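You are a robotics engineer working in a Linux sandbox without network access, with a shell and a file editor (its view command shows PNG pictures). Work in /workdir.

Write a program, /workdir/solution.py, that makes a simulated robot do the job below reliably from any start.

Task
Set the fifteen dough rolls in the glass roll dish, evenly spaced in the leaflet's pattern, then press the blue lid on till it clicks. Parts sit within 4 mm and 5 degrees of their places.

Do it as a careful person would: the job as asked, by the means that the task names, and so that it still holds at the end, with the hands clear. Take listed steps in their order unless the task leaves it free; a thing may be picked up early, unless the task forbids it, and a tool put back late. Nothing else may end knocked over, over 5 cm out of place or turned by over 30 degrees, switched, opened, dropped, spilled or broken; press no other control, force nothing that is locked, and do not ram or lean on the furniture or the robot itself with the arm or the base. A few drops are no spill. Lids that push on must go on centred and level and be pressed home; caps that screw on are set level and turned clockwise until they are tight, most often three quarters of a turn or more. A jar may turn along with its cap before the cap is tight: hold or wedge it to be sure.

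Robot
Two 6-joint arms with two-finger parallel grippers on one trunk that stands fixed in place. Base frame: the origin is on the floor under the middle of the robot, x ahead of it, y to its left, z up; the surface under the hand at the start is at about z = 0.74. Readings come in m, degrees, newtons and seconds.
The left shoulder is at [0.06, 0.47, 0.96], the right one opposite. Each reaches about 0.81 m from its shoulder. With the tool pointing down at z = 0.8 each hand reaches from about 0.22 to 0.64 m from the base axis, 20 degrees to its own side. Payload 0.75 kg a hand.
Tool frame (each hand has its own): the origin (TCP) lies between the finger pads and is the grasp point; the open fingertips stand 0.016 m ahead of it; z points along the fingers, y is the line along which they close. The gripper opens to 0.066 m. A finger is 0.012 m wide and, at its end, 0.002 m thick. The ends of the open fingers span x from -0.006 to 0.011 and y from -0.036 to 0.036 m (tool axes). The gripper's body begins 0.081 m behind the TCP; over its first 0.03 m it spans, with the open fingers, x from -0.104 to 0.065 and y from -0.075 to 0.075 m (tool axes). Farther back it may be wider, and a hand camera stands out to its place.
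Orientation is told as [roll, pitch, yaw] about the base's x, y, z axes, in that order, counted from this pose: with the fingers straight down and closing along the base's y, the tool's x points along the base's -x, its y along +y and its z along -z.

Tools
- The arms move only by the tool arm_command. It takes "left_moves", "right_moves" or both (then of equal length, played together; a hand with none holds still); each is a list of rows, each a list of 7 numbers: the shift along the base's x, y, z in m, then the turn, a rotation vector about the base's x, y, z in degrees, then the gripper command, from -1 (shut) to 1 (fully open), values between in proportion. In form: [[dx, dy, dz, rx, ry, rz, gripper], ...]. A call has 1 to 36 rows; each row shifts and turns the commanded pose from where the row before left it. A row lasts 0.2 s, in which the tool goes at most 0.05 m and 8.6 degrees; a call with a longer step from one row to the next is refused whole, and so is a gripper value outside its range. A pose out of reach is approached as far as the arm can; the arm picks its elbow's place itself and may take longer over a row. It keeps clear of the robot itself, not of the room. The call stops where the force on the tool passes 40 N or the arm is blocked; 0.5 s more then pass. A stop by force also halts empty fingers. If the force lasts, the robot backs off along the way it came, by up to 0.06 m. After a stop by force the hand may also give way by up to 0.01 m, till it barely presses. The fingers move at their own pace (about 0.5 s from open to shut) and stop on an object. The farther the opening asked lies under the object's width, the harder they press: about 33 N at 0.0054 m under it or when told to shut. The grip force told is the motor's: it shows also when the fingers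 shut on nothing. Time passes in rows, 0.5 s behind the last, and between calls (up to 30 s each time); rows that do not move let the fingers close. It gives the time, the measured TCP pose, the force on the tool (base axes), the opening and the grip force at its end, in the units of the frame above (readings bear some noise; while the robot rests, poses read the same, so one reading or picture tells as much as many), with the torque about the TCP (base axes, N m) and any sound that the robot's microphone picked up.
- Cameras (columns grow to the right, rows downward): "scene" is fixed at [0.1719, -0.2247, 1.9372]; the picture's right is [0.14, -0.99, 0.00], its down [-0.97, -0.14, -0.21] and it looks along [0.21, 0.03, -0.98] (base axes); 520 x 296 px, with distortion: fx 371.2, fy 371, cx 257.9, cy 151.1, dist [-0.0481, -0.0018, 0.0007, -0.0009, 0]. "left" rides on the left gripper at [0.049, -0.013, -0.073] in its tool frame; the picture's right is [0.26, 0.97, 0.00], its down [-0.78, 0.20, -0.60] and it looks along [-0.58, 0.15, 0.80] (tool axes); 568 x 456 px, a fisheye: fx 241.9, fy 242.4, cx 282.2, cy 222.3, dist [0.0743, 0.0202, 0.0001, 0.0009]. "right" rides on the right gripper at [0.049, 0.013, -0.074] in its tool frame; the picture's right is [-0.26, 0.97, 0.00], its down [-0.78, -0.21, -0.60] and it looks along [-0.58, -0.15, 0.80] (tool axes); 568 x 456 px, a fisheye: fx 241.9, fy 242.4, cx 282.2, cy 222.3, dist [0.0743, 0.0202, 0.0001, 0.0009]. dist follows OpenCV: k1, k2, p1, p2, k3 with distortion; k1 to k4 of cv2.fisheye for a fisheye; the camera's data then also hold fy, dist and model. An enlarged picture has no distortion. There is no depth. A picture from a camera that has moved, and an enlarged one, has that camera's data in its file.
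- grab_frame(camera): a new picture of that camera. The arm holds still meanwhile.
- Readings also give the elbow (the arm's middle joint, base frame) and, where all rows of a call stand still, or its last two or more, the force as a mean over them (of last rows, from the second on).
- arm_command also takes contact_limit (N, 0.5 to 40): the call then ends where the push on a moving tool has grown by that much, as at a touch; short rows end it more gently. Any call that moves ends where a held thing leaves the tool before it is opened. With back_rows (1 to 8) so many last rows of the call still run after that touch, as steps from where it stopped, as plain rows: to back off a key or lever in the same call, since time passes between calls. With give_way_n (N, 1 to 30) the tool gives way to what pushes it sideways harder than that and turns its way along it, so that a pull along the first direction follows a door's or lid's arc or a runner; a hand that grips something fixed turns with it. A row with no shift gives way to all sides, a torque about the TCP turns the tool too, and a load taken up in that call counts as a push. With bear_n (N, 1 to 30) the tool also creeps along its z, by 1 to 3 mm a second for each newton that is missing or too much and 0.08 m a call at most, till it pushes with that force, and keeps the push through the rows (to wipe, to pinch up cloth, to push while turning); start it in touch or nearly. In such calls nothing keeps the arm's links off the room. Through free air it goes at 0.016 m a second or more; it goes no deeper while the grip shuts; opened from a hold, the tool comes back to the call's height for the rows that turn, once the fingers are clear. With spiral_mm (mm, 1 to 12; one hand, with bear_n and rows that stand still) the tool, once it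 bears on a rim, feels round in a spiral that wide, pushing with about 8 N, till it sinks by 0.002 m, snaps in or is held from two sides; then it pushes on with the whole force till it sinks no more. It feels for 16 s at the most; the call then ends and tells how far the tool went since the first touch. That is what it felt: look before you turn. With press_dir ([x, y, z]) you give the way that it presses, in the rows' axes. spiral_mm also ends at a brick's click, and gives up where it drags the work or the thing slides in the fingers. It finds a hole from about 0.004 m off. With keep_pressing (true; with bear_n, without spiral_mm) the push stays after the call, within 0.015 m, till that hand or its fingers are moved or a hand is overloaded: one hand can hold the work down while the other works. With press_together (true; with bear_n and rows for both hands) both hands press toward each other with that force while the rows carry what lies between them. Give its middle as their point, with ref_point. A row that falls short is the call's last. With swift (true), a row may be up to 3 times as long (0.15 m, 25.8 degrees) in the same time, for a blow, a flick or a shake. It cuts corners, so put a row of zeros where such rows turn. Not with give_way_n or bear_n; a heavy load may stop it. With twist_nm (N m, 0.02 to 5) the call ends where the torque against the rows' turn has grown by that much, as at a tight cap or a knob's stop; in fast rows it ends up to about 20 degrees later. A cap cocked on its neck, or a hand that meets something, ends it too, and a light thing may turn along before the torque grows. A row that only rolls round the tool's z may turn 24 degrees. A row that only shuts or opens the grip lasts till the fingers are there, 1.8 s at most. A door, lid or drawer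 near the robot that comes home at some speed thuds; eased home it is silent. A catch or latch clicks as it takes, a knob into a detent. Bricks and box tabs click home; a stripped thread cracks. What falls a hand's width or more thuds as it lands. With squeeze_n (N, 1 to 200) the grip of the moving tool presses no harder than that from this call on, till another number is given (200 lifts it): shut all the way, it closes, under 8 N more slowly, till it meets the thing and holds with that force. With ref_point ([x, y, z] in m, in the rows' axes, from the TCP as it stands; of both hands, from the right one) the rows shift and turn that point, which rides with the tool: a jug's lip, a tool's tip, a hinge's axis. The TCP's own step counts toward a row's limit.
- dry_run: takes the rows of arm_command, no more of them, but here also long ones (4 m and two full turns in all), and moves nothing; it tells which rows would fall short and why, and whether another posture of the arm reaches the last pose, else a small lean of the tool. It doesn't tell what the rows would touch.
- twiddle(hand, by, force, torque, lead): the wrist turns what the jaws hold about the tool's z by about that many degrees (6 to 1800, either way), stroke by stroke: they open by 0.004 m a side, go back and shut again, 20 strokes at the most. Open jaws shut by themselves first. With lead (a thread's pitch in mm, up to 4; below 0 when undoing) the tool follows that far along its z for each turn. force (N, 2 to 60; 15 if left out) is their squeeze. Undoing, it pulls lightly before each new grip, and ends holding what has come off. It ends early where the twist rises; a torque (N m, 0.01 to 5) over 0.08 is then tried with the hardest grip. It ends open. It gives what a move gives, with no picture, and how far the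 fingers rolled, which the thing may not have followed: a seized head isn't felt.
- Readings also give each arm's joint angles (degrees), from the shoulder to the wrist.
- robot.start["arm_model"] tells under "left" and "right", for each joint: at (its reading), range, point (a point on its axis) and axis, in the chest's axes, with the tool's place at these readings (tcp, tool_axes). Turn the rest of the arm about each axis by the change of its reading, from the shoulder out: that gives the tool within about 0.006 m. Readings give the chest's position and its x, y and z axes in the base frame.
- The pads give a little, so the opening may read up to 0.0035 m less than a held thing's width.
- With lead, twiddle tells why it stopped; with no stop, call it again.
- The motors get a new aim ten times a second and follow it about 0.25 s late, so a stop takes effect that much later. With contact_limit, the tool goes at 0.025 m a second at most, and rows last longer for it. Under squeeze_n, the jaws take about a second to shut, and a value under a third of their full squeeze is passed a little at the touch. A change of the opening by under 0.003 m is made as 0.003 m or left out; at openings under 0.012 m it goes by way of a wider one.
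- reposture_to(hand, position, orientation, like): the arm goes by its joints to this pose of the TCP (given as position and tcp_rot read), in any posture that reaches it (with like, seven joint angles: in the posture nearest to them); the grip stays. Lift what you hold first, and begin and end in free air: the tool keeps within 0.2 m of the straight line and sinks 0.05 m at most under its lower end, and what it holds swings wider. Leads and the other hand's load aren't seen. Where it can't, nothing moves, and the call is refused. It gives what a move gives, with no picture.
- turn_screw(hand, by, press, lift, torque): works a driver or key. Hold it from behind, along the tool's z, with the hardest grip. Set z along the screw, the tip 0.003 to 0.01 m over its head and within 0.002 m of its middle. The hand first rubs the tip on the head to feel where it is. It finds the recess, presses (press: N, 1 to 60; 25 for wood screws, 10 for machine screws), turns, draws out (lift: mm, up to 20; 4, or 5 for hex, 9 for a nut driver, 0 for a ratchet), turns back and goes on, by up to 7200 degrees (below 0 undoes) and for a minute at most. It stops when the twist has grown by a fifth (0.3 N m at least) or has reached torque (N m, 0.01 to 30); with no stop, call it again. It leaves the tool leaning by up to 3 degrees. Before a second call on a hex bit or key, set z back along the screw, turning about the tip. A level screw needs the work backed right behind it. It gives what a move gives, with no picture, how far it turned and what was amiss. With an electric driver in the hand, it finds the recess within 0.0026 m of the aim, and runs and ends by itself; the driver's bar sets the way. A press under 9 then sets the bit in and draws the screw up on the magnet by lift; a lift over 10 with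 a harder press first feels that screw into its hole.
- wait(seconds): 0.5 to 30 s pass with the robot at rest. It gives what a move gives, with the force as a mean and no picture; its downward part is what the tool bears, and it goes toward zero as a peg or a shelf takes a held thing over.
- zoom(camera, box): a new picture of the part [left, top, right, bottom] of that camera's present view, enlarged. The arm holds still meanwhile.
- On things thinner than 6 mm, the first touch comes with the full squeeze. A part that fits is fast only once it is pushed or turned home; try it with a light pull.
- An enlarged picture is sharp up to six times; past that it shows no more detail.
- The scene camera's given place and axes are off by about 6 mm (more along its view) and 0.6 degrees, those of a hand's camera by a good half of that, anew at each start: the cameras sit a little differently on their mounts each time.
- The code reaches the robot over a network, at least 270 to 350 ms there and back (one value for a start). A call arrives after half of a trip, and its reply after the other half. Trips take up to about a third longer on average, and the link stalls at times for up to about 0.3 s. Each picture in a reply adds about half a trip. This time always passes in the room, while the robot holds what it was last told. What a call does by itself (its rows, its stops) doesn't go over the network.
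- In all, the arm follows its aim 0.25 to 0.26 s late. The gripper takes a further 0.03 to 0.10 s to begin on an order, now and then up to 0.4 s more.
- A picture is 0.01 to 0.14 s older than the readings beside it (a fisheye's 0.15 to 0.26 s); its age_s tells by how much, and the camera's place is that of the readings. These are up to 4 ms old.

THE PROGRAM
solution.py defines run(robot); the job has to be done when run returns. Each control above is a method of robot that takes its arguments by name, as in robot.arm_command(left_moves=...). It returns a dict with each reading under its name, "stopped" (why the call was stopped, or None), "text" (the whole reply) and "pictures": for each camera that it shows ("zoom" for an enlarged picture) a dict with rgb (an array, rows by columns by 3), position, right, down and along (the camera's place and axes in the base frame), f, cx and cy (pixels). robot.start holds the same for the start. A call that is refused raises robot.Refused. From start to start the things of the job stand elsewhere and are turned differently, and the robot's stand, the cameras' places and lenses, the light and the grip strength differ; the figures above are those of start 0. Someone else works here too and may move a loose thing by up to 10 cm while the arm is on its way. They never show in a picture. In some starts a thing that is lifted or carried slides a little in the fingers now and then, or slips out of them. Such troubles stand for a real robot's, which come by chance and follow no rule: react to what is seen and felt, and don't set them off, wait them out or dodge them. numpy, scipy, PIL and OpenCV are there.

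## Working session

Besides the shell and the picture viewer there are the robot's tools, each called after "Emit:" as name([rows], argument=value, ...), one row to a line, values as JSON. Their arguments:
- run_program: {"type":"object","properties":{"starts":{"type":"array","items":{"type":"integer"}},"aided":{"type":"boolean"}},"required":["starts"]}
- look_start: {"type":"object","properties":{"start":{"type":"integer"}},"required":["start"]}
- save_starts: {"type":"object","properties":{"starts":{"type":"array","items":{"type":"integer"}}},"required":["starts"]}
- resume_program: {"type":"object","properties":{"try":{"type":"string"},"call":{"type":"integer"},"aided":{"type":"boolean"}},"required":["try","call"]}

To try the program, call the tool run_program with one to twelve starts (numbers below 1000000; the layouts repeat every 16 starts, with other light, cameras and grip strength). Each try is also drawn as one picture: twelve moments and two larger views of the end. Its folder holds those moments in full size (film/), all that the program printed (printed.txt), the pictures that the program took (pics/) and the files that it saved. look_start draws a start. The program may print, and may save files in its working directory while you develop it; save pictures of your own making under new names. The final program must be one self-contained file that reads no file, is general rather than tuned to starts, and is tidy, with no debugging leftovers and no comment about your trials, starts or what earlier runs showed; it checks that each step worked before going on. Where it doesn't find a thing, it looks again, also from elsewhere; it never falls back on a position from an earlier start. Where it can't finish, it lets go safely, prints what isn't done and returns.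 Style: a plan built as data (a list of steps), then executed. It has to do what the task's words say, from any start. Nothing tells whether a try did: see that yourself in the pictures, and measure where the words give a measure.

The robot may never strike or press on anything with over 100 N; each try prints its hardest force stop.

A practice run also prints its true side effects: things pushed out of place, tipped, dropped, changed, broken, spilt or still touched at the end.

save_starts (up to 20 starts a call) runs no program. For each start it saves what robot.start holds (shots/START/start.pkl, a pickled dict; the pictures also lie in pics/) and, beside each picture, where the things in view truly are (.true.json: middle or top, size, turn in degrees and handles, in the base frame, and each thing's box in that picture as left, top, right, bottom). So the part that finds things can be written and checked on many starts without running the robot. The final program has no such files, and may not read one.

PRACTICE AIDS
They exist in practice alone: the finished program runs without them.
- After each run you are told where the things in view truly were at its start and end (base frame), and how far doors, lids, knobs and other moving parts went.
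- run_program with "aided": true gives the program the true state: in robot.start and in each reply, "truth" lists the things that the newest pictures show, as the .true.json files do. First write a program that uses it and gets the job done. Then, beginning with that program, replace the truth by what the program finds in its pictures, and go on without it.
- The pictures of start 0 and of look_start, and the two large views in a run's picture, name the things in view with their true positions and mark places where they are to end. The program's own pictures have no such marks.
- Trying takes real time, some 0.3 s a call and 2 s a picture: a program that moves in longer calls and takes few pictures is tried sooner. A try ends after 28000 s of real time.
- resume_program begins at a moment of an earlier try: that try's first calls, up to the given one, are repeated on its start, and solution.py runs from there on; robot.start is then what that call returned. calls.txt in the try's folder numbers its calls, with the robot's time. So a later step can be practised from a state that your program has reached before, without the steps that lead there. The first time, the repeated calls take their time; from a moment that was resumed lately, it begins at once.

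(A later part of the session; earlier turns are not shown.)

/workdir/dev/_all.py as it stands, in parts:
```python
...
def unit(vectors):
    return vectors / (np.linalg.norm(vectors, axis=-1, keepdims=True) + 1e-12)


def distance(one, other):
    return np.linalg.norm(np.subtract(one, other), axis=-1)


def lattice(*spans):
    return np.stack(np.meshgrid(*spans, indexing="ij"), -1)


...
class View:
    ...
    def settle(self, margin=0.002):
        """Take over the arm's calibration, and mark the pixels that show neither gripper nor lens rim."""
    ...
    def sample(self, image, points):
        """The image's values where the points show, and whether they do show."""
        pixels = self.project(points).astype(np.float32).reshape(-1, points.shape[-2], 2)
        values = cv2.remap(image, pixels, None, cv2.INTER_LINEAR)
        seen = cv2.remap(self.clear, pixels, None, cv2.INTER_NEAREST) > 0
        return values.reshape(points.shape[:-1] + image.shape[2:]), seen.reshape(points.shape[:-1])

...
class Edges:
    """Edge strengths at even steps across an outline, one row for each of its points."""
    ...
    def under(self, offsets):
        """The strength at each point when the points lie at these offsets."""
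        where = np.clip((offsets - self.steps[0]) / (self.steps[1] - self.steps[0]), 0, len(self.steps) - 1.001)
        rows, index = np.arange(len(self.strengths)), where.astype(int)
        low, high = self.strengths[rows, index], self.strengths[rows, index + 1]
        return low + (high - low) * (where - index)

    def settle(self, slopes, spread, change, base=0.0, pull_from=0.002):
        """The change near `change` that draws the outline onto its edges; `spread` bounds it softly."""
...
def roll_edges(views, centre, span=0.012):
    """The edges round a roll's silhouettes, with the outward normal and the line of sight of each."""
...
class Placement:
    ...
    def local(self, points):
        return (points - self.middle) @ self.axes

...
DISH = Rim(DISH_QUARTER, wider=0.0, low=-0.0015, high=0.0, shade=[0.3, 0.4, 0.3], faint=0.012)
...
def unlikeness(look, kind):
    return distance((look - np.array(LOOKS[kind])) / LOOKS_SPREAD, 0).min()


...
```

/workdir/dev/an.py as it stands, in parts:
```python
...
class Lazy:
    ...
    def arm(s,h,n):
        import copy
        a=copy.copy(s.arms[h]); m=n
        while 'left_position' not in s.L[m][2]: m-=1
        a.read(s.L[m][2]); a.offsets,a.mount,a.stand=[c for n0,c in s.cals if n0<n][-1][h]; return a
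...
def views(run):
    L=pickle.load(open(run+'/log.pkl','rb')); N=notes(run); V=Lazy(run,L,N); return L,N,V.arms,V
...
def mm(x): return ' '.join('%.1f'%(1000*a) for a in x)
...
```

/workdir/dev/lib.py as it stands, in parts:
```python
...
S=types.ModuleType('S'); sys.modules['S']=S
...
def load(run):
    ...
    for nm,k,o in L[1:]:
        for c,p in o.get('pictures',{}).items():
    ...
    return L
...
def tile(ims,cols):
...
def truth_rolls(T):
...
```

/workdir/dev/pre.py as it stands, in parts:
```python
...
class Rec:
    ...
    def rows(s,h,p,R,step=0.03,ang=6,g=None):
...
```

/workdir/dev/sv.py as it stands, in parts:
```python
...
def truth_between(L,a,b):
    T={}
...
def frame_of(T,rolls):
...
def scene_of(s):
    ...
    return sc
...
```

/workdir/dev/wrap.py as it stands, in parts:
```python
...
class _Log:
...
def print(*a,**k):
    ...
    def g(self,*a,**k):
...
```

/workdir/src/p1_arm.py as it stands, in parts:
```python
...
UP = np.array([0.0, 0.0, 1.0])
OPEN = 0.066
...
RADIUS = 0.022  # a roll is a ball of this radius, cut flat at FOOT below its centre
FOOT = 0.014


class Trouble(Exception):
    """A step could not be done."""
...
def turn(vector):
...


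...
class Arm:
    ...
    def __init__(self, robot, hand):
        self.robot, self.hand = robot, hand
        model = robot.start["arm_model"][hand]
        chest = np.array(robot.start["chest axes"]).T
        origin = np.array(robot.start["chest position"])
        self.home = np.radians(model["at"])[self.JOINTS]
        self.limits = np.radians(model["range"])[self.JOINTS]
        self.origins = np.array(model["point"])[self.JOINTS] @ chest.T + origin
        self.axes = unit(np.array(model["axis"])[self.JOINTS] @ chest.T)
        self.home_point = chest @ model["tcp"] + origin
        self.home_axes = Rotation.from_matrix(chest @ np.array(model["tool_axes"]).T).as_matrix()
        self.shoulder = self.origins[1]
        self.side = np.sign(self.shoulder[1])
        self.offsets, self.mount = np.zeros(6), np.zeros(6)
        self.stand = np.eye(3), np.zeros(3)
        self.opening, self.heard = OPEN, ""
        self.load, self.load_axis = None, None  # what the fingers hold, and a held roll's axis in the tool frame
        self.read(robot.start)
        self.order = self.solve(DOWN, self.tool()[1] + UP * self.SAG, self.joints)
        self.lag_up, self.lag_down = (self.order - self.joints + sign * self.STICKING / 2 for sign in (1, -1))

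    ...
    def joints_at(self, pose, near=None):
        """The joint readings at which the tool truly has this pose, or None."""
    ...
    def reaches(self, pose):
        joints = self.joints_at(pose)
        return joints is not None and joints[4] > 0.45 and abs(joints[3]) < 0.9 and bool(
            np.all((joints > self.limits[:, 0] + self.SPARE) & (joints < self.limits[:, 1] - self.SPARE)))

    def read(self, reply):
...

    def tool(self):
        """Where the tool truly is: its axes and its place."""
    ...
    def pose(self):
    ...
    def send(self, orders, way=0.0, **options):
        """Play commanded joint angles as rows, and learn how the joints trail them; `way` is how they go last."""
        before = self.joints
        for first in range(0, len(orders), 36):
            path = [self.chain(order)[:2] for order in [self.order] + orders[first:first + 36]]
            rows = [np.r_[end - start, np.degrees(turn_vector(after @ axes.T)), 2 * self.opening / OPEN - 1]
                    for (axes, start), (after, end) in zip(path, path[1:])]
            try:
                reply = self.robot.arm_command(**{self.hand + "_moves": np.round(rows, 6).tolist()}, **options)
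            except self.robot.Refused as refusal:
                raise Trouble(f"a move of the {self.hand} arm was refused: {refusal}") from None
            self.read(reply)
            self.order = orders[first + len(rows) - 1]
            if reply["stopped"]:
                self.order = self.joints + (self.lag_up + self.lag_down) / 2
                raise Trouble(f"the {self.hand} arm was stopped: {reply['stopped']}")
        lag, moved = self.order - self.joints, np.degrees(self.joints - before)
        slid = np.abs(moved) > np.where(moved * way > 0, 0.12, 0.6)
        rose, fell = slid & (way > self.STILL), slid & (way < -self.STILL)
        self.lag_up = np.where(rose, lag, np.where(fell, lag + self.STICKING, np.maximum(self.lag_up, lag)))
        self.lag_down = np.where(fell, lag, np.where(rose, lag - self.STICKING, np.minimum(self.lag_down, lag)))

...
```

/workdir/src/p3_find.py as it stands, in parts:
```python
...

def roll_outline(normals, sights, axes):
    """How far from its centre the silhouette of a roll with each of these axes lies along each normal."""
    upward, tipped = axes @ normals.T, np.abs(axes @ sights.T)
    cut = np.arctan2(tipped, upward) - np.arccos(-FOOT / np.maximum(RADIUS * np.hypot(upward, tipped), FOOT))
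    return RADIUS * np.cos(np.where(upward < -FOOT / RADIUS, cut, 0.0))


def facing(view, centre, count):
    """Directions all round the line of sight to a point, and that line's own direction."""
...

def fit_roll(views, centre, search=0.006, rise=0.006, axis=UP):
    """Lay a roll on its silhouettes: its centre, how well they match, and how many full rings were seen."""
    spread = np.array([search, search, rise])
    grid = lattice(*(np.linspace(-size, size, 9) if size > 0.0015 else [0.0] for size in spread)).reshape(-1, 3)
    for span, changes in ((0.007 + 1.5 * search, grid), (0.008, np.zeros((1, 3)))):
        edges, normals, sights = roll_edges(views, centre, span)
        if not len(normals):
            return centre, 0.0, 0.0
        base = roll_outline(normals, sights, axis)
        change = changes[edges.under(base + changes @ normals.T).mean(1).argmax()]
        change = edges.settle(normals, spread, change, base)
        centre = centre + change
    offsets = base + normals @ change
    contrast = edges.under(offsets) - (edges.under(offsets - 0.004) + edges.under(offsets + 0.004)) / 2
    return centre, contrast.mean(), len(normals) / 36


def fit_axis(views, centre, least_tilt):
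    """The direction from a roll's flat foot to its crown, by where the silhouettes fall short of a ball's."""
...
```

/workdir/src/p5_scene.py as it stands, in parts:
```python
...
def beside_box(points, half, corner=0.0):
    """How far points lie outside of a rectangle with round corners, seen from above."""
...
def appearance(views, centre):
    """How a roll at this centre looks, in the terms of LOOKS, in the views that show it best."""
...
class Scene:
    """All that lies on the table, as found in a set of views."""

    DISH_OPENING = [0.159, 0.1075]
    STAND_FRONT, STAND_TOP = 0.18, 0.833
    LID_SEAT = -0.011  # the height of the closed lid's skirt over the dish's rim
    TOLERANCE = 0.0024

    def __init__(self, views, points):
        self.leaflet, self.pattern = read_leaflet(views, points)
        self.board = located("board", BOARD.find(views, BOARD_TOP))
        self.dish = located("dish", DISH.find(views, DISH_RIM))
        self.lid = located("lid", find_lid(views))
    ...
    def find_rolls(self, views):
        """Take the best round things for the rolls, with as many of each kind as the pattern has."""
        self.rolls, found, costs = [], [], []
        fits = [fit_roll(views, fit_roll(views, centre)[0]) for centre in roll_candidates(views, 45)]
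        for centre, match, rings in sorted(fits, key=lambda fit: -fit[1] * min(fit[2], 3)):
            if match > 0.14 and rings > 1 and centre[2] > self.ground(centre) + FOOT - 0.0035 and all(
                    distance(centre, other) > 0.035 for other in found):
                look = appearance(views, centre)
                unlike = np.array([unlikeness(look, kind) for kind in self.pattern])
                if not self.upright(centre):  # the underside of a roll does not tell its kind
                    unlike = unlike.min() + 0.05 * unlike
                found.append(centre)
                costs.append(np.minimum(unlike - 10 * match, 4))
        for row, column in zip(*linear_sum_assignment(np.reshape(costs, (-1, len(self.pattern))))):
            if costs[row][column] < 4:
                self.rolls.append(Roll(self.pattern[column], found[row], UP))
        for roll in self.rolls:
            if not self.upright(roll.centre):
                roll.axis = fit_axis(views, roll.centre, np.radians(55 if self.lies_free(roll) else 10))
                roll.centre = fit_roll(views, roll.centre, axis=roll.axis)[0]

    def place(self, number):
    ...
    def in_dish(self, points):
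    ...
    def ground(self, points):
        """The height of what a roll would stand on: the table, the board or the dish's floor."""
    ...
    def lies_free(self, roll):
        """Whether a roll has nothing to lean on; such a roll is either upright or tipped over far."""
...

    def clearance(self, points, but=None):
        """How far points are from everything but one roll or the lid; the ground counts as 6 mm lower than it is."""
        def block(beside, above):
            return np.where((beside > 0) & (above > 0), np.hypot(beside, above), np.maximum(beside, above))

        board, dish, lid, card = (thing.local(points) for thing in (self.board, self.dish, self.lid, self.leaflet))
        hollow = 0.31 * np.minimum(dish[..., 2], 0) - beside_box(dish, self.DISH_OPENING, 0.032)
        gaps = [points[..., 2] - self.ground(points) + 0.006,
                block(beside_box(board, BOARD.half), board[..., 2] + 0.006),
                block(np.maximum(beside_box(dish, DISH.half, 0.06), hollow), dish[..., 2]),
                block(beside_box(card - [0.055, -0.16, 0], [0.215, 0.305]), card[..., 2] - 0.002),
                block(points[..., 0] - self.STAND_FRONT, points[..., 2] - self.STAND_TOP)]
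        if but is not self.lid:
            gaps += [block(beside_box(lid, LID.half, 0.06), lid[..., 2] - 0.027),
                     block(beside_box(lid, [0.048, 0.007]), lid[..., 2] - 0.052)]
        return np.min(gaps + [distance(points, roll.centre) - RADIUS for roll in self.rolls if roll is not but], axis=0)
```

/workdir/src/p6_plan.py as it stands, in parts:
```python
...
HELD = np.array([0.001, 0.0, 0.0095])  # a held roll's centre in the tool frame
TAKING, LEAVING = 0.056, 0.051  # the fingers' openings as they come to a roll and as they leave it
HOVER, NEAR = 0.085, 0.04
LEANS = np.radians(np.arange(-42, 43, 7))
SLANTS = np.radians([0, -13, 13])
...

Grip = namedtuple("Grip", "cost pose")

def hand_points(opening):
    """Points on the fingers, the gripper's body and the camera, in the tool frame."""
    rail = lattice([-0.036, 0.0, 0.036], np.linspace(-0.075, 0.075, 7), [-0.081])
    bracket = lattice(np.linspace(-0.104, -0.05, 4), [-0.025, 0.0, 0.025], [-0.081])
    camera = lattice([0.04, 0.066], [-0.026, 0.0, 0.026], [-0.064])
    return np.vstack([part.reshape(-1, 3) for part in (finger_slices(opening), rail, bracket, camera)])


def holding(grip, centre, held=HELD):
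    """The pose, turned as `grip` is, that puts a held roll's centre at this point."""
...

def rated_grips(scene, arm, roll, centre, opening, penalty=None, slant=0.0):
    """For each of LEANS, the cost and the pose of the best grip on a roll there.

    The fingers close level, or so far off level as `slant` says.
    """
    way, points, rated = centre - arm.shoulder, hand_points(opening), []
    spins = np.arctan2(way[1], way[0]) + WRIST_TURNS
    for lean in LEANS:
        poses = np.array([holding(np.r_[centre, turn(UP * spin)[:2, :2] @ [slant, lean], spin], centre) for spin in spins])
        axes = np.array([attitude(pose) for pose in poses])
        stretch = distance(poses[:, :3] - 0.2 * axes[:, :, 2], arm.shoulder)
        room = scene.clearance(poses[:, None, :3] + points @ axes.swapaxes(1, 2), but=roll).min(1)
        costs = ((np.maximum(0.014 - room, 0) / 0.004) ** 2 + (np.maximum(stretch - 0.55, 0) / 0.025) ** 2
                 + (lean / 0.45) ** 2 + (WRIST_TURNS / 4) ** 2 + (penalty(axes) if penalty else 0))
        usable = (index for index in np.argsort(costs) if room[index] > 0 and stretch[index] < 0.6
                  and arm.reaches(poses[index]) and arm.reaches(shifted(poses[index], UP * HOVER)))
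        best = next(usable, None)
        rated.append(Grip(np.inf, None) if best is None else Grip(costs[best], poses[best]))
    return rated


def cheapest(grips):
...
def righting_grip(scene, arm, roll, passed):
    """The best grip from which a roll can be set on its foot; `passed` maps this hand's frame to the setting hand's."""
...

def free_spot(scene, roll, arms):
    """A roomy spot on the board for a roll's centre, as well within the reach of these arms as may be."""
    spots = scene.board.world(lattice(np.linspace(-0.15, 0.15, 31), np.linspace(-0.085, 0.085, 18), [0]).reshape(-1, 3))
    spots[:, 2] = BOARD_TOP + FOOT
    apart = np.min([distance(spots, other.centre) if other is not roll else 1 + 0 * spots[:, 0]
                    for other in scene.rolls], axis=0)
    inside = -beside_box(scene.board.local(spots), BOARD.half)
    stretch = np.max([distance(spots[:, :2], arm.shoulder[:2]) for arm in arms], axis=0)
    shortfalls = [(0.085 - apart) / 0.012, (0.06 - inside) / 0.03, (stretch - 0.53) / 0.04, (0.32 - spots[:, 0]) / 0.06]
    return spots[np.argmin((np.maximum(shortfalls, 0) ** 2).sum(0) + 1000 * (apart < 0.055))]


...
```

```bash
cd /workdir && cat > dev/pp2.py <<'E'
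import sys; sys.path.insert(0,'dev')
from sv import *
from lib import S
R,FOOT=S.RADIUS,S.FOOT
def outline(normals,sights,axes,foot):
    upward, tipped = axes @ normals.T, np.abs(axes @ sights.T)
    cut = np.arctan2(tipped, upward) - np.arccos(-foot / np.maximum(R * np.hypot(upward, tipped), abs(foot)))
    return R * np.cos(np.where(upward < -foot / R, cut, 0.0))
def fit(views,centre,search,rise,axis,feet):
    spread = np.array([search, search, rise])
    grid = S.lattice(*(np.linspace(-size, size, 9) if size > 0.0015 else [0.0] for size in spread)).reshape(-1, 3)
    for span, changes in ((0.007 + 1.5 * search, grid), (0.008, np.zeros((1, 3)))):
        edges, normals, sights = S.roll_edges(views, centre, span+0.004*(min(feet)<0))
        if not len(normals): return centre, 0.0, 0.0
        base = np.concatenate([outline(normals, sights, axis, f) for f in feet]); edges=S.Edges(np.tile(edges.strengths,(len(feet),1)),edges.steps); normals=np.tile(normals,(len(feet),1))
        change = changes[edges.under(base + changes @ normals.T).mean(1).argmax()]
        change = edges.settle(normals, spread, change, base)
        centre = centre + change
    offsets = base + normals @ change
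    contrast = edges.under(offsets) - (edges.under(offsets - 0.004) + edges.under(offsets + 0.004)) / 2
    return centre, contrast.mean(), len(normals) / 36
if __name__=='__main__':
    D=pickle.load(open('dev/poppy.pkl','rb')); cur=None; res={}
    variants={'old':[FOOT],'both6':[FOOT,-.006],'both7.5':[FOOT,-.0075],'both9':[FOOT,-.009],'cap6':[-.006],'cap7.5':[-.0075],'cap9':[-.009]}
    for run,k,ph,c0,ct,a in D:
        if run!=cur: L,N,arms,V=views(run); cur=run
        v=V[k]; away=S.unit((ct-v.position)*[1,1,0])
        for nm,feet in variants.items():
            c,m,_=fit([v],c0,*(a or (0.008,0.0002)),S.UP,feet); e=c-ct
            res.setdefault(nm,[]).append((S.distance(e[:2],0),e@away,m,ph=='leave',S.distance(c,c0)))
    pickle.dump(res,open('/tmp/pp2.pkl','wb'))
    for nm,r in res.items():
        r=np.array(r)
        for lv in 0,1:
            q=r[r[:,3]==lv]; print(nm,'dish' if lv else 'take',len(q),'err pct 50/90/99/max',mm(np.percentile(q[:,0],[50,90,99,100])),'bias away',mm([np.median(q[:,1])]),'match 0/1/10/50',np.percentile(q[:,2],[0,1,10,50]).round(2))
E
timeout 570 python3 dev/pp2.py
```

```text
old take 336 err pct 50/90/99/max 0.8 2.2 4.7 7.6 bias away -0.1 match 0/1/10/50 [0.1  0.12 0.2  0.33]
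old dish 106 err pct 50/90/99/max 0.8 1.5 3.2 6.1 bias away 0.1 match 0/1/10/50 [0.1  0.17 0.26 0.34]
both6 take 336 err pct 50/90/99/max 0.9 1.9 4.2 6.3 bias away 0.1 match 0/1/10/50 [0.11 0.13 0.19 0.26]
both6 dish 106 err pct 50/90/99/max 1.0 2.3 3.7 3.9 bias away 0.0 match 0/1/10/50 [0.12 0.13 0.19 0.25]
both7.5 take 336 err pct 50/90/99/max 0.8 1.6 4.3 6.6 bias away -0.0 match 0/1/10/50 [0.15 0.17 0.23 0.29]
both7.5 dish 106 err pct 50/90/99/max 0.9 1.7 3.1 3.2 bias away 0.2 match 0/1/10/50 [0.16 0.16 0.22 0.27]
both9 take 336 err pct 50/90/99/max 0.8 1.6 2.5 2.8 bias away -0.3 match 0/1/10/50 [0.15 0.18 0.24 0.3 ]
both9 dish 106 err pct 50/90/99/max 0.8 1.5 2.9 3.0 bias away -0.1 match 0/1/10/50 [0.19 0.19 0.22 0.27]
cap6 take 336 err pct 50/90/99/max 1.9 4.6 7.4 8.0 bias away -0.7 match 0/1/10/50 [0.1  0.15 0.24 0.33]
cap6 dish 106 err pct 50/90/99/max 2.2 3.8 4.7 4.8 bias away -2.1 match 0/1/10/50 [0.16 0.18 0.25 0.32]
cap7.5 take 336 err pct 50/90/99/max 1.5 5.1 7.1 9.0 bias away -0.4 match 0/1/10/50 [0.08 0.14 0.25 0.36]
cap7.5 dish 106 err pct 50/90/99/max 2.7 4.7 5.5 5.9 bias away -2.6 match 0/1/10/50 [0.17 0.18 0.24 0.32]
cap9 take 336 err pct 50/90/99/max 1.4 5.4 7.5 8.8 bias away -0.9 match 0/1/10/50 [0.09 0.12 0.25 0.36]
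cap9 dish 106 err pct 50/90/99/max 3.1 5.3 6.6 6.9 bias away -2.9 match 0/1/10/50 [0.13 0.15 0.23 0.3 ]
```

```bash
cd /workdir && python3 - <<'E'
p='src/p1_arm.py'; s=open(p).read()
s=s.replace("""FOOT = 0.014
""","""FOOT = 0.014
SEEDS = 0.009  # a poppy roll is dark from this far above its centre
""")
open(p,'w').write(s)
p='src/p3_find.py'; s=open(p).read()
s=s.replace('''def roll_outline(normals, sights, axes):
    """How far from its centre the silhouette of a roll with each of these axes lies along each normal."""
    upward, tipped = axes @ normals.T, np.abs(axes @ sights.T)
    cut = np.arctan2(tipped, upward) - np.arccos(-FOOT / np.maximum(RADIUS * np.hypot(upward, tipped), FOOT))
    return RADIUS * np.cos(np.where(upward < -FOOT / RADIUS, cut, 0.0))
''','''def roll_outline(normals, sights, axes, level=-FOOT):
    """How far from the centre, along each normal, lies the silhouette of a roll's part above this level."""
    upward, tipped = axes @ normals.T, np.abs(axes @ sights.T)
    cut = np.arctan2(tipped, upward) - np.arccos(level / np.maximum(RADIUS * np.hypot(upward, tipped), abs(level)))
    return RADIUS * np.cos(np.where(upward < level / RADIUS, cut, 0.0))
''')
s=s.replace('''def fit_roll(views, centre, search=0.006, rise=0.006, axis=UP):
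    """Lay a roll on its silhouettes: its centre, how well they match, and how many full rings were seen."""
    spread = np.array([search, search, rise])
    grid = lattice(*(np.linspace(-size, size, 9) if size > 0.0015 else [0.0] for size in spread)).reshape(-1, 3)
    for span, changes in ((0.007 + 1.5 * search, grid), (0.008, np.zeros((1, 3)))):
        edges, normals, sights = roll_edges(views, centre, span)
        if not len(normals):
            return centre, 0.0, 0.0
        base = roll_outline(normals, sights, axis)
        change =''','''def fit_roll(views, centre, search=0.006, rise=0.006, axis=UP, kind=None):
    """Lay a roll on its silhouettes: its centre, how well they match, and how many full rings were seen."""
    spread, seeded = np.array([search, search, rise]), kind == "poppy"
    grid = lattice(*(np.linspace(-size, size, 9) if size > 0.0015 else [0.0] for size in spread)).reshape(-1, 3)
    for span, changes in ((0.007 + 1.5 * search, grid), (0.008, np.zeros((1, 3)))):
        edges, normals, sights = roll_edges(views, centre, span + 0.004 * seeded)
        if not len(normals):
            return centre, 0.0, 0.0
        base, crown = roll_outline(normals, sights, axis), seeded & (sights @ axis < -0.3)
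        base = np.r_[base, roll_outline(normals[crown], sights[crown], axis, SEEDS)]
        edges.strengths, normals = (np.r_[rows, rows[crown]] for rows in (edges.strengths, normals))
        change =''')
s=s.replace("return centre, contrast.mean(), len(normals) / 36","return centre, contrast.mean(), len(sights) / 36")
open(p,'w').write(s)
p='src/p5_scene.py'; s=open(p).read()
s=s.replace('''                roll.axis = fit_axis(views, roll.centre, np.radians(55 if self.lies_free(roll) else 10))
                roll.centre = fit_roll(views, roll.centre, axis=roll.axis)[0]
''','''                roll.axis = fit_axis(views, roll.centre, np.radians(55 if self.lies_free(roll) else 10))
            roll.centre = fit_roll(views, roll.centre, axis=roll.axis, kind=roll.kind)[0]
''')
open(p,'w').write(s)
E
cat > dev/pr.py <<'E'
# presence test: features of true rolls and of bare spots
import sys; sys.path.insert(0,'dev')
from sv import *
rng=np.random.default_rng(0); out=[]
rad=np.arange(8,36.1,1)*1e-3
def feats(v,c0,a,kind):
    c,m,_=S.fit_roll([v],c0,*(a or (0.008,0.0002)),S.UP,kind); r,s=S.facing(v,c,36)
    t,seen=v.sample(v.tone,c+r[:,None]*rad[:,None])
    return dict(kind=kind,c=c,move=S.distance(c,c0),match=m,look=S.appearance([v],c),prof=t.astype(np.float16),seen=seen)
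for run in sorted(glob.glob('runs/01[23]_*')):
    if run.endswith('86'): continue
    L,N,arms,V=views(run); ph=''
    for n in N:
        if n['name']=='survey' and 'trouble' not in n: f=frame_of(truth_between(L,n['n0'],n['n1']),n['scene']['rolls']); sc=scene_of(n['scene'])
        if n['name'] in('take','pass_on','leave'): ph=n['name']
        if n['name']!='see_roll' or ph=='pass_on': continue
        r=n['args'][1]; TT=truth_rolls(L[n['n0']][2].get('truth',[])); T=[t for t in TT if S.distance(f(t['c']),r['centre'])<.012 and not t['tilt']]
        if not T or (r['kind']=='white' and rng.random()<.75): continue
        v=V[n['n0']]; a=n['args'][2:]; out.append(dict(feats(v,r['centre'],a,r['kind']),pos=True,run=run,n=n['n0'],ph=ph,z=r['centre'][2]))
        if ph=='take':
            for _ in range(6):
                ang=rng.uniform(0,7); c0=r['centre']+rng.uniform(.03,.07)*np.array([np.cos(ang),np.sin(ang),0]); c0[2]=sc.ground(c0)+S.FOOT
                if min(S.distance(f(t['c']),c0) for t in TT)>.03 and sc.clearance(c0+[0,0,.01],but=None)>-1 and v.sample(v.tone,c0[None])[1].all() and not sc.in_dish(c0):
                    out.append(dict(feats(v,c0,a,r['kind']),pos=False,run=run,n=n['n0'],ph=ph,z=c0[2],near=min(S.distance(f(t['c']),c0) for t in TT))); break
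pickle.dump(out,open('dev/pres.pkl','wb')); print(len(out))
E
timeout 575 python3 dev/pr.py
```

```text
1911
```

```bash
cd /workdir && cat > dev/pr2.py <<'E'
import sys; sys.path.insert(0,'dev')
from sv import *
D=pickle.load(open('dev/pres.pkl','rb')); rad=np.arange(8,36.1,1)
for kind in 'white','rye','poppy':
    P=[d for d in D if d['kind']==kind and d['pos']]; Q=[d for d in D if d['kind']==kind and not d['pos']]
    def ok(d): return d['match']>min(20*d['move']+.04*S.unlikeness(d['look'],kind),.25)
    print(kind,len(P),len(Q),'false alarm',sum(not ok(d) for d in P),'missed',sum(ok(d) for d in Q))
    for nm,X in ('pos',P),('neg',Q):
        print('  ',nm,'match',np.percentile([d['match'] for d in X],[0,1,5,50,95,99,100]).round(2),'unlike',np.percentile([S.unlikeness(d['look'],kind) for d in X],[0,1,5,50,95,99,100]).round(1))
    Lk=np.array([d['look'] for d in P]); print('   look',np.median(Lk,0).round(3),Lk.std(0).round(3))
    if kind=='rye':
        def prof(d):
            t=d['prof'].astype(float); t[~d['seen']]=np.nan; t=t-np.nanmean(t[:,8:11],1,keepdims=True); return np.nanmedian(t,0)
        for nm,X in ('pos board',[d for d in P if d['z']>.762]),('pos other',[d for d in P if d['z']<.762]),('neg',[d for d in Q if d['z']>.762]):
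            A=np.array([prof(d) for d in X]); print(nm,len(X)); print(np.nanmean(A[:,::2].mean(-1),0).round(2)); print(np.nanstd(A[:,::2].mean(-1),0).round(2))
E
timeout 500 python3 dev/pr2.py 2>/dev/null
```

```text
white 147 107 false alarm 0 missed 2
   pos match [0.38 0.44 0.5  0.7  0.8  0.82 0.85] unlike [0.3 0.4 0.5 1.1 4.  4.7 5.3]
   neg match [-0.04 -0.03 -0.01  0.07  0.17  0.2   0.21] unlike [  2.1   2.1   2.4   5.5  10.6  13.3 441.8]
   look [0.682 0.055 0.175 0.021] [0.131 0.05  0.052 0.005]
rye 520 386 false alarm 0 missed 10
   pos match [0.11 0.18 0.28 0.57 0.72 0.73 0.75] unlike [0.3 0.3 0.4 0.8 2.1 3.3 5.3]
   neg match [-0.06 -0.04 -0.    0.07  0.16  0.21  0.29] unlike [  0.5   0.8   1.2   4.9   8.9 440.1 440.1]
   look [0.045 0.253 0.248 0.028] [0.131 0.016 0.02  0.003]
pos board 295
[ 0.07  0.06  0.05  0.04  0.01 -0.02 -0.06 -0.03  0.11  0.16  0.21  0.23  0.25  0.25  0.26]
[0.05 0.04 0.03 0.02 0.01 0.01 0.02 0.05 0.15 0.15 0.16 0.16 0.16 0.16 0.17]
pos other 225
[ 0.1   0.09  0.07  0.05  0.02 -0.02 -0.07 -0.13 -0.17 -0.13 -0.09 -0.07 -0.05 -0.04 -0.03]
[0.04 0.03 0.03 0.02 0.01 0.01 0.02 0.05 0.1  0.1  0.1  0.1  0.1  0.1  0.1 ]
neg 241
[ 0.02  0.02  0.01  0.01  0.   -0.   -0.01 -0.02 -0.03 -0.04 -0.05 -0.06 -0.06 -0.07 -0.07]
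[0.07 0.06 0.04 0.03 0.01 0.01 0.03 0.04 0.07 0.09 0.1  0.11 0.12 0.12 0.13]
poppy 442 309 false alarm 0 missed 0
   pos match [0.15 0.18 0.22 0.29 0.37 0.4  0.42] unlike [0.5 0.7 0.9 1.8 3.  3.4 3.9]
   neg match [-0.06 -0.03 -0.    0.06  0.14  0.16  0.2 ] unlike [  0.7   1.4   2.1   4.1   5.9 440.4 440.4]
   look [0.042 0.052 0.064 0.137] [0.114 0.012 0.02  0.015]
```

```bash
cd /workdir && cat > dev/hd.py <<'E'
import sys; sys.path.insert(0,'dev')
from sv import *
res=[]
for run in sorted(glob.glob('runs/01[23]_*')):
    if run.endswith('86'): continue
    L,N,arms,V=views(run)
    for i,n in enumerate(N):
        if n['name']!='leave' or 'trouble' in n: continue
        H=[m for m in N if m['name']=='see_held' and n['n0']<m['n0']<=n['n1']]; after=[m for m in N if m['name']=='see_roll' and m['n0']==n['n1']+1]
        if len(H)<2 or not after: continue
        kind=after[0]['args'][1]['kind']; v=V[H[-1]['n0']]; tr=[m for m in N if m['name']=='trim' and n['n0']<m['n0']<=n['n1']][-1]; ax,p=tr['tool']
        c=S.fit_roll([V[n['n1']+1]],n['args'][2],0.008,0.0002,S.UP,kind)[0]; row=[]
        for kd in None,kind:
            h=S.fit_roll([v],v.tool_point+v.tool_axes@S.HELD,0.003,0.003,S.UP,kd)[0]; h=v.position+(h-v.position)*0.984; h=(h-v.tool_point)@v.tool_axes*[1,0,1]
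            e=(c-(p+ax@h))*[1,1,0]; xh=S.unit(ax[:,0]*[1,1,0]); row+=[e@xh,e@ax[:,1],h[2]]
        res.append((kind,row))
for kind in 'white','rye','poppy':
    R=np.array([r for k,r in res if k==kind])*1000; print(kind,len(R),'mean',R.mean(0).round(2),'sd',R.std(0).round(2),'max',np.abs(R).max(0).round(1))
E
timeout 570 python3 dev/hd.py; cat dev/t23.py dev/t32.py
```

```text
white 158 mean [-0.39  0.11  7.65 -0.39  0.11  7.65] sd [0.64 0.59 1.17 0.64 0.59 1.17] max [ 2.4  2.1 10.6  2.4  2.1 10.6]
rye 125 mean [-0.34  0.22  8.31 -0.34  0.22  8.31] sd [0.79 0.83 1.15 0.79 0.83 1.15] max [ 3.1  3.4 11.   3.1  3.4 11. ]
poppy 106 mean [0.04 0.21 8.63 0.3  0.21 9.11] sd [0.88 0.97 0.83 0.82 0.97 1.12] max [ 2.5  4.2 10.3  2.7  4.2 11.8]
# map of spots where a lone roll can be gripped
import sys; sys.path.insert(0,'dev')
from t14 import *
SC=scenes(); runs=sorted(glob.glob('runs/007_*'))
for tag in sys.argv[1:]:
    k=[i for i,r in enumerate(runs) if r.endswith(tag)][0]; sc=SC[k]; L,arms,V=settled(runs[k]); true=[r.centre for r in sc.rolls]
    print(tag,'rolls beside dish',np.sort([S.beside_box(sc.dish.local(c),S.DISH.half,0.06) for c in true])[:4].round(3))
    for x in np.arange(0.66,0.47,-0.015):
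        row=''
        for y in np.arange(0.15,-0.25,-0.025):
            c=np.array([x,y,0.76]); c[2]=sc.ground(c)+S.FOOT; r=S.Roll('x',c,S.UP); sc.rolls=[r]
            if sc.in_dish(c) or sc.clearance(c+S.UP*0.006,but=r)<0.02: row+='  . '; continue
            a=arms['left'] if y>0.06 else arms['right']; g=S.righting_grip(sc,a,r,np.eye(3))
            if g.cost>12: g=min(g,S.righting_grip(sc,arms['right' if a.hand=='left' else 'left'],r,np.eye(3)),key=lambda g:g.cost)
            row+=' XX ' if g.pose is None else ' %2.0f '%g.cost
        print('%.3f'%x,row,flush=True)
# joint response to nudges: rebuild orders from the rows
import sys; sys.path.insert(0,'dev')
from an import *
out=[]
for run in sys.argv[1:]:
    L=pickle.load(open(run+'/log.pkl','rb')); N=notes(run); rb=types.SimpleNamespace(start=L[0][2]); a=S.Arm(rb,'right'); trims={k for n in N if n['name']=='trim' and n['hand']=='right' for k in range(n['n0']+1,n['n1']+1)}
    A,p=a.chain(a.order)[:2]; order=a.order; rec=[]
    for n,(nm,k,o) in enumerate(L):
        if nm!='arm_command': continue
        j0=a.joints; a.read(o)
        if 'right_moves' not in k: continue
        o0=order
        for r in np.array(k['right_moves']):
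            p=p+r[:3]; A=S.turn(np.radians(r[3:6]))@A; order=a.solve(A,p,order)
        if o['stopped'] or order is None: break
        rec.append(np.r_[n,n in trims,np.degrees(np.r_[order-o0,a.joints-j0,order-a.joints])])
    out.append(np.array(rec))
pickle.dump(out,open('dev/nudge.pkl','wb'))
im=np.full((400*len(out[:4]),1600,3),255,np.uint8)
for i,R in enumerate(out[:4]):
    for c,j in enumerate((0,1,2,4)):
        ox,oy=200+400*c,200+400*i; sc=90; cv2.line(im,(ox-190,oy),(ox+190,oy),(0,0,0)); cv2.line(im,(ox,oy-190),(ox,oy+190),(0,0,0)); cv2.line(im,(ox-180,oy+180),(ox+180,oy-180),(200,200,200)); cv2.putText(im,'J%d'%(j+1),(ox-190,oy-170),0,0.7,(0,0,0),2)
        for t in(-2,-1,1,2): cv2.line(im,(ox+sc*t,oy-4),(ox+sc*t,oy+4),(0,0,0))
        last=0
        for r in R:
            do,dj=r[2+j],r[8+j]
            if r[1] and abs(do)<2.1 and abs(dj)<2.1: cv2.circle(im,(int(ox+sc*do),int(oy-sc*dj)),2,(255,0,0) if do*last<0 else (0,0,255),-1)
            if abs(do)>0.1: last=np.sign(do)
show('a',im)
```

```bash
cd /workdir && python3 - <<'E'
import pickle
L=pickle.load(open('runs/013_start86/log.pkl','rb')); o=L[814][2]; print([k for k in o]); print(o['text'][:420])
def sub(p,*pairs):
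    s=open(p).read()
    for a,b in zip(pairs[::2],pairs[1::2]):
        assert s.count(a)==1,(p,a,s.count(a)); s=s.replace(a,b)
    open(p,'w').write(s)
sub('src/p1_arm.py',
'''        self.opening, self.heard = OPEN, ""
''','''        self.opening, self.heard = OPEN, ""
        self.barred = []  # postures that the arm was sent to and did not get to
''',
'''        return joints is not None and joints[4] > 0.45 and abs(joints[3]) < 0.9 and bool(
            np.all((joints > self.limits[:, 0] + self.SPARE) & (joints < self.limits[:, 1] - self.SPARE)))
''','''        if joints is None or any(np.abs(joints - barred).max() < np.radians(15) for barred in self.barred):
            return False
        within = (joints > self.limits[:, 0] + self.SPARE) & (joints < self.limits[:, 1] - self.SPARE)
        return within.all() and joints[4] > 0.45 and abs(joints[3]) < 0.9
''',
'''            if reply["stopped"]:
                self.order = self.joints + (self.lag_up + self.lag_down) / 2
                raise Trouble(f"the {self.hand} arm was stopped: {reply['stopped']}")
''','''            if reply["stopped"] or "out of reach" in reply["text"]:
                self.order = self.joints + (self.lag_up + self.lag_down) / 2
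                if not reply["stopped"]:
                    self.barred.append(orders[-1])
                raise Trouble(f"a move of the {self.hand} arm ended early: {reply['stopped'] or 'out of reach'}")
''')
sub('src/p5_scene.py',
'STAND_FRONT, STAND_TOP = 0.18, 0.833','STAND_FRONT, STAND_TOP = 0.184, 0.837',
'''    def clearance(self, points, but=None):
        """How far points are from everything but one roll or the lid; the ground counts as 6 mm lower than it is."""
''','''    def clearance(self, points, but=None, under_flange=False):
        """How far points are from everything but one roll or the lid; the ground counts as 6 mm lower than it is.

        The room under the dish's flange counts as taken, unless it is asked for.
        """
''',
'''        gaps = [points[..., 2] - self.ground(points) + 0.006,
''','''        outside = beside_box(dish, DISH.half, 0.06)
        if under_flange:
            outside = np.minimum(-hollow - 0.006, block(outside, -dish[..., 2] - 0.005))
        gaps = [points[..., 2] - self.ground(points) + 0.006,
''',
'block(np.maximum(beside_box(dish, DISH.half, 0.06), hollow), dish[..., 2]),','block(np.maximum(outside, hollow), dish[..., 2]),')
sub('src/p6_plan.py',
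'''TAKING, LEAVING = 0.056, 0.051  # the fingers' openings as they come to a roll and as they leave it
''','''PINCHED = lattice([-0.004, 0.001, 0.006], [0.0], [0.021]).reshape(-1, 3)  # the same at the very fingertips
TAKING, LEAVING, PINCHING = 0.056, 0.051, 0.049  # how far the fingers are open round a roll
''',
'''Grip = namedtuple("Grip", "cost pose")''','''Grip = namedtuple("Grip", "cost pose held")''',
'''    rail = lattice([-0.036, 0.0, 0.036], np.linspace(-0.075, 0.075, 7), [-0.081])
    bracket = lattice(np.linspace(-0.104, -0.05, 4), [-0.025, 0.0, 0.025], [-0.081])
''','''    rail = lattice([-0.036, 0.0, 0.036], np.linspace(-0.075, 0.075, 7), [-0.081])
    bracket = lattice(np.linspace(-0.104, -0.05, 4), [-0.025, 0.0, 0.025], [-0.081, -0.111])
''',
'def rated_grips(scene, arm, roll, centre, opening, penalty=None, slant=0.0):','def rated_grips(scene, arm, roll, centre, opening, penalty=None, slant=0.0, held=HELD):',
'''        poses = np.array([holding(np.r_[centre, turn(UP * spin)[:2, :2] @ [slant, lean], spin], centre) for spin in spins])
''','''        grips = (np.r_[centre, turn(UP * spin)[:2, :2] @ [slant, lean], spin] for spin in spins)
        poses = np.array([holding(grip, centre, held) for grip in grips])
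''',
'''        room = scene.clearance(poses[:, None, :3] + points @ axes.swapaxes(1, 2), but=roll).min(1)
''','''        hands = poses[:, None, :3] + points @ axes.swapaxes(1, 2)
        room = scene.clearance(hands, but=roll, under_flange=held is not HELD).min(1)
''',
'rated.append(Grip(np.inf, None) if best is None else Grip(costs[best], poses[best]))','rated.append(Grip(np.inf, None, held) if best is None else Grip(costs[best], poses[best], held))',
'''def free_spot(''','''def pinch(scene, arm, roll):
    """The best grip on a roll with the very fingertips, which need less room."""
    return cheapest(grip for held in PINCHED for slant in SLANTS
                    for grip in rated_grips(scene, arm, roll, roll.centre, PINCHING, slant=slant, held=held))


def way_out(scene, arm, roll):
    """The level shift of the hand and its pinched roll that meets nothing and gains the roll most room for a grip."""
    shifts = lattice(*[np.linspace(-0.05, 0.05, 17)] * 2, [0.0]).reshape(-1, 3)
    ring = np.array([turn(UP * angle)[0] for angle in np.linspace(0, 2 * np.pi, 16, endpoint=False)])
    axes, point = arm.tool()
    moving = np.vstack([point + hand_points(arm.width) @ axes.T, roll.centre + RADIUS * ring - UP * 0.01])
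    present = np.minimum(scene.clearance(moving, but=roll, under_flange=True), 0.002) - 0.001
    for part in 0.15, 0.3, 0.5, 0.75, 1.0:
        room = scene.clearance(moving + part * shifts[:, None], but=roll, under_flange=True)
        shifts = shifts[(room > present).all(1)]
    fingers = np.concatenate([0.033 * ring[:, None], 0.049 * ring[:, None] + UP * 0.04], axis=1)
    room = scene.clearance(roll.centre + shifts[:, None, None] + fingers, but=roll).min(2)
    room = np.minimum(room[:, :8], room[:, 8:])
    stretch = distance((roll.centre + shifts)[:, :2], arm.shoulder[:2])
    return shifts[np.argmax(room.max(1) + room.mean(1) - 0.1 * distance(shifts, 0) - np.maximum(stretch - 0.6, 0))]


def free_spot(''')
E
cat > dev/pn.py <<'E'
import sys,time; sys.path.insert(0,'dev')
from sv import *
for run,where in ('runs/013_start82',[.434,-.488]),('runs/013_start95',[.378,-.017]),('runs/013_start86',[.261,-.428]),('runs/013_start86',[.316,.025]):
    L,N,arms,V=views(run); n=[n for n in N if n['name']=='survey' and 'trouble' not in n][-1]; sc=scene_of(n['scene']); r=min(sc.rolls,key=lambda r:S.distance(r.centre[:2],where))
    print(run,r.kind,r.centre,r.axis,'local',mm(sc.dish.local(r.centre)))
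    for h in 'left','right':
        a=V.arm(h,n['n1']); g0=S.righting_grip(sc,a,r,np.eye(3)); t=time.time(); g=S.pinch(sc,a,r); print('  ',h,'full',round(g0.cost,1),'pinch',round(g.cost,1),None if g.pose is None else np.degrees(g.pose[3:]).round(),g.held,'%.1fs'%(time.time()-t))
        if g.pose is not None:
            a.joints=a.joints_at(g.pose); a.width=0.038; t=time.time(); w=S.way_out(sc,a,r); c0=r.centre; r.centre=c0+w; print('      way',mm(w),'then full',[round(S.righting_grip(sc,V.arm(k,n['n1']),r,np.eye(3)).cost,1) for k in('left','right')]); r.centre=c0
E
timeout 500 python3 dev/pn.py
```

```text
['stopped', 'text', 'time_s', 'left_position', 'left_tcp_rot', 'left_force', 'left_moment', 'left_width', 'left_gripper_force', 'left_joint angles', 'left_elbow', 'right_position', 'right_tcp_rot', 'right_force', 'right_moment', 'right_width', 'right_gripper_force', 'right_joint angles', 'right_elbow', 'right hand out of reach, approached as far as the arm can', "right joints allow a turn about the tool's z of", 'chest position', 'chest axes', 'truth', 'pictures']
time_s: 1934.5
left_position: [0.321, 0.5084, 1.0123]
left_tcp_rot: [3.0, -1.0, -1.9]
left_force: [1.3, -0.2, -0.7]
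left_moment: [-0.01, -0.02, 0.02]
left_width: 0.0513
left_gripper_force: 0.0
left_joint angles: [-6.2, -18.1, 0.0, 118.1, -2.9, 78.6, -7.5]
left_elbow: [0.0239, 0.466, 1.264]
right_position: [0.3072, 0.0301, 0.8209]
right_tcp_rot: [-17.3, 39.1, 125.9]
right_force: [-1.2, -4.0, 2.5]
right_moment: [-0.09,
runs/013_start82 rye [ 0.4371 -0.4881  0.7569] [0. 0. 1.] local -122.5 -71.8 -35.9
   left full inf pinch inf None [-0.004  0.     0.021] 1.9s
   right full inf pinch 4.0 [ -9. -10. -43.] [-0.004  0.     0.021] 2.4s
      way -12.5 12.5 0.0 then full [inf, np.float64(5.8)]
runs/013_start95 poppy [ 0.3785 -0.0167  0.7528] [0. 0. 1.] local 185.3 -0.1 -41.3
   left full inf pinch 13.4 [-28.  -2. -87.] [-0.004  0.     0.021] 1.7s
      way 12.5 18.8 0.0 then full [inf, inf]
   right full inf pinch inf None [-0.004  0.     0.021] 1.8s
runs/013_start86 white [ 0.257  -0.4297  0.7674] [-0.9973  0.0694  0.0239] local -123.3 78.1 -27.1
   left full inf pinch inf None [-0.004  0.     0.021] 1.7s
   right full inf pinch 3.4 [-17.   8.  22.] [0.006 0.    0.021] 2.0s
      way 50.0 12.5 0.0 then full [inf, np.float64(32.2)]
runs/013_start86 rye [0.3154 0.0195 0.7736] [-0.6539  0.73    0.1987] local 321.7 -6.3 -21.3
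   left full 8.1 pinch 0.0 [  0.   0. -60.] [-0.004  0.     0.021] 2.4s
      way 0.0 0.0 0.0 then full [np.float64(8.1), np.float64(6.9)]
   right full 6.9 pinch 0.0 [ 0.  0. 62.] [-0.004  0.     0.021] 2.3s
      way 0.0 0.0 0.0 then full [np.float64(8.1), np.float64(6.9)]
```

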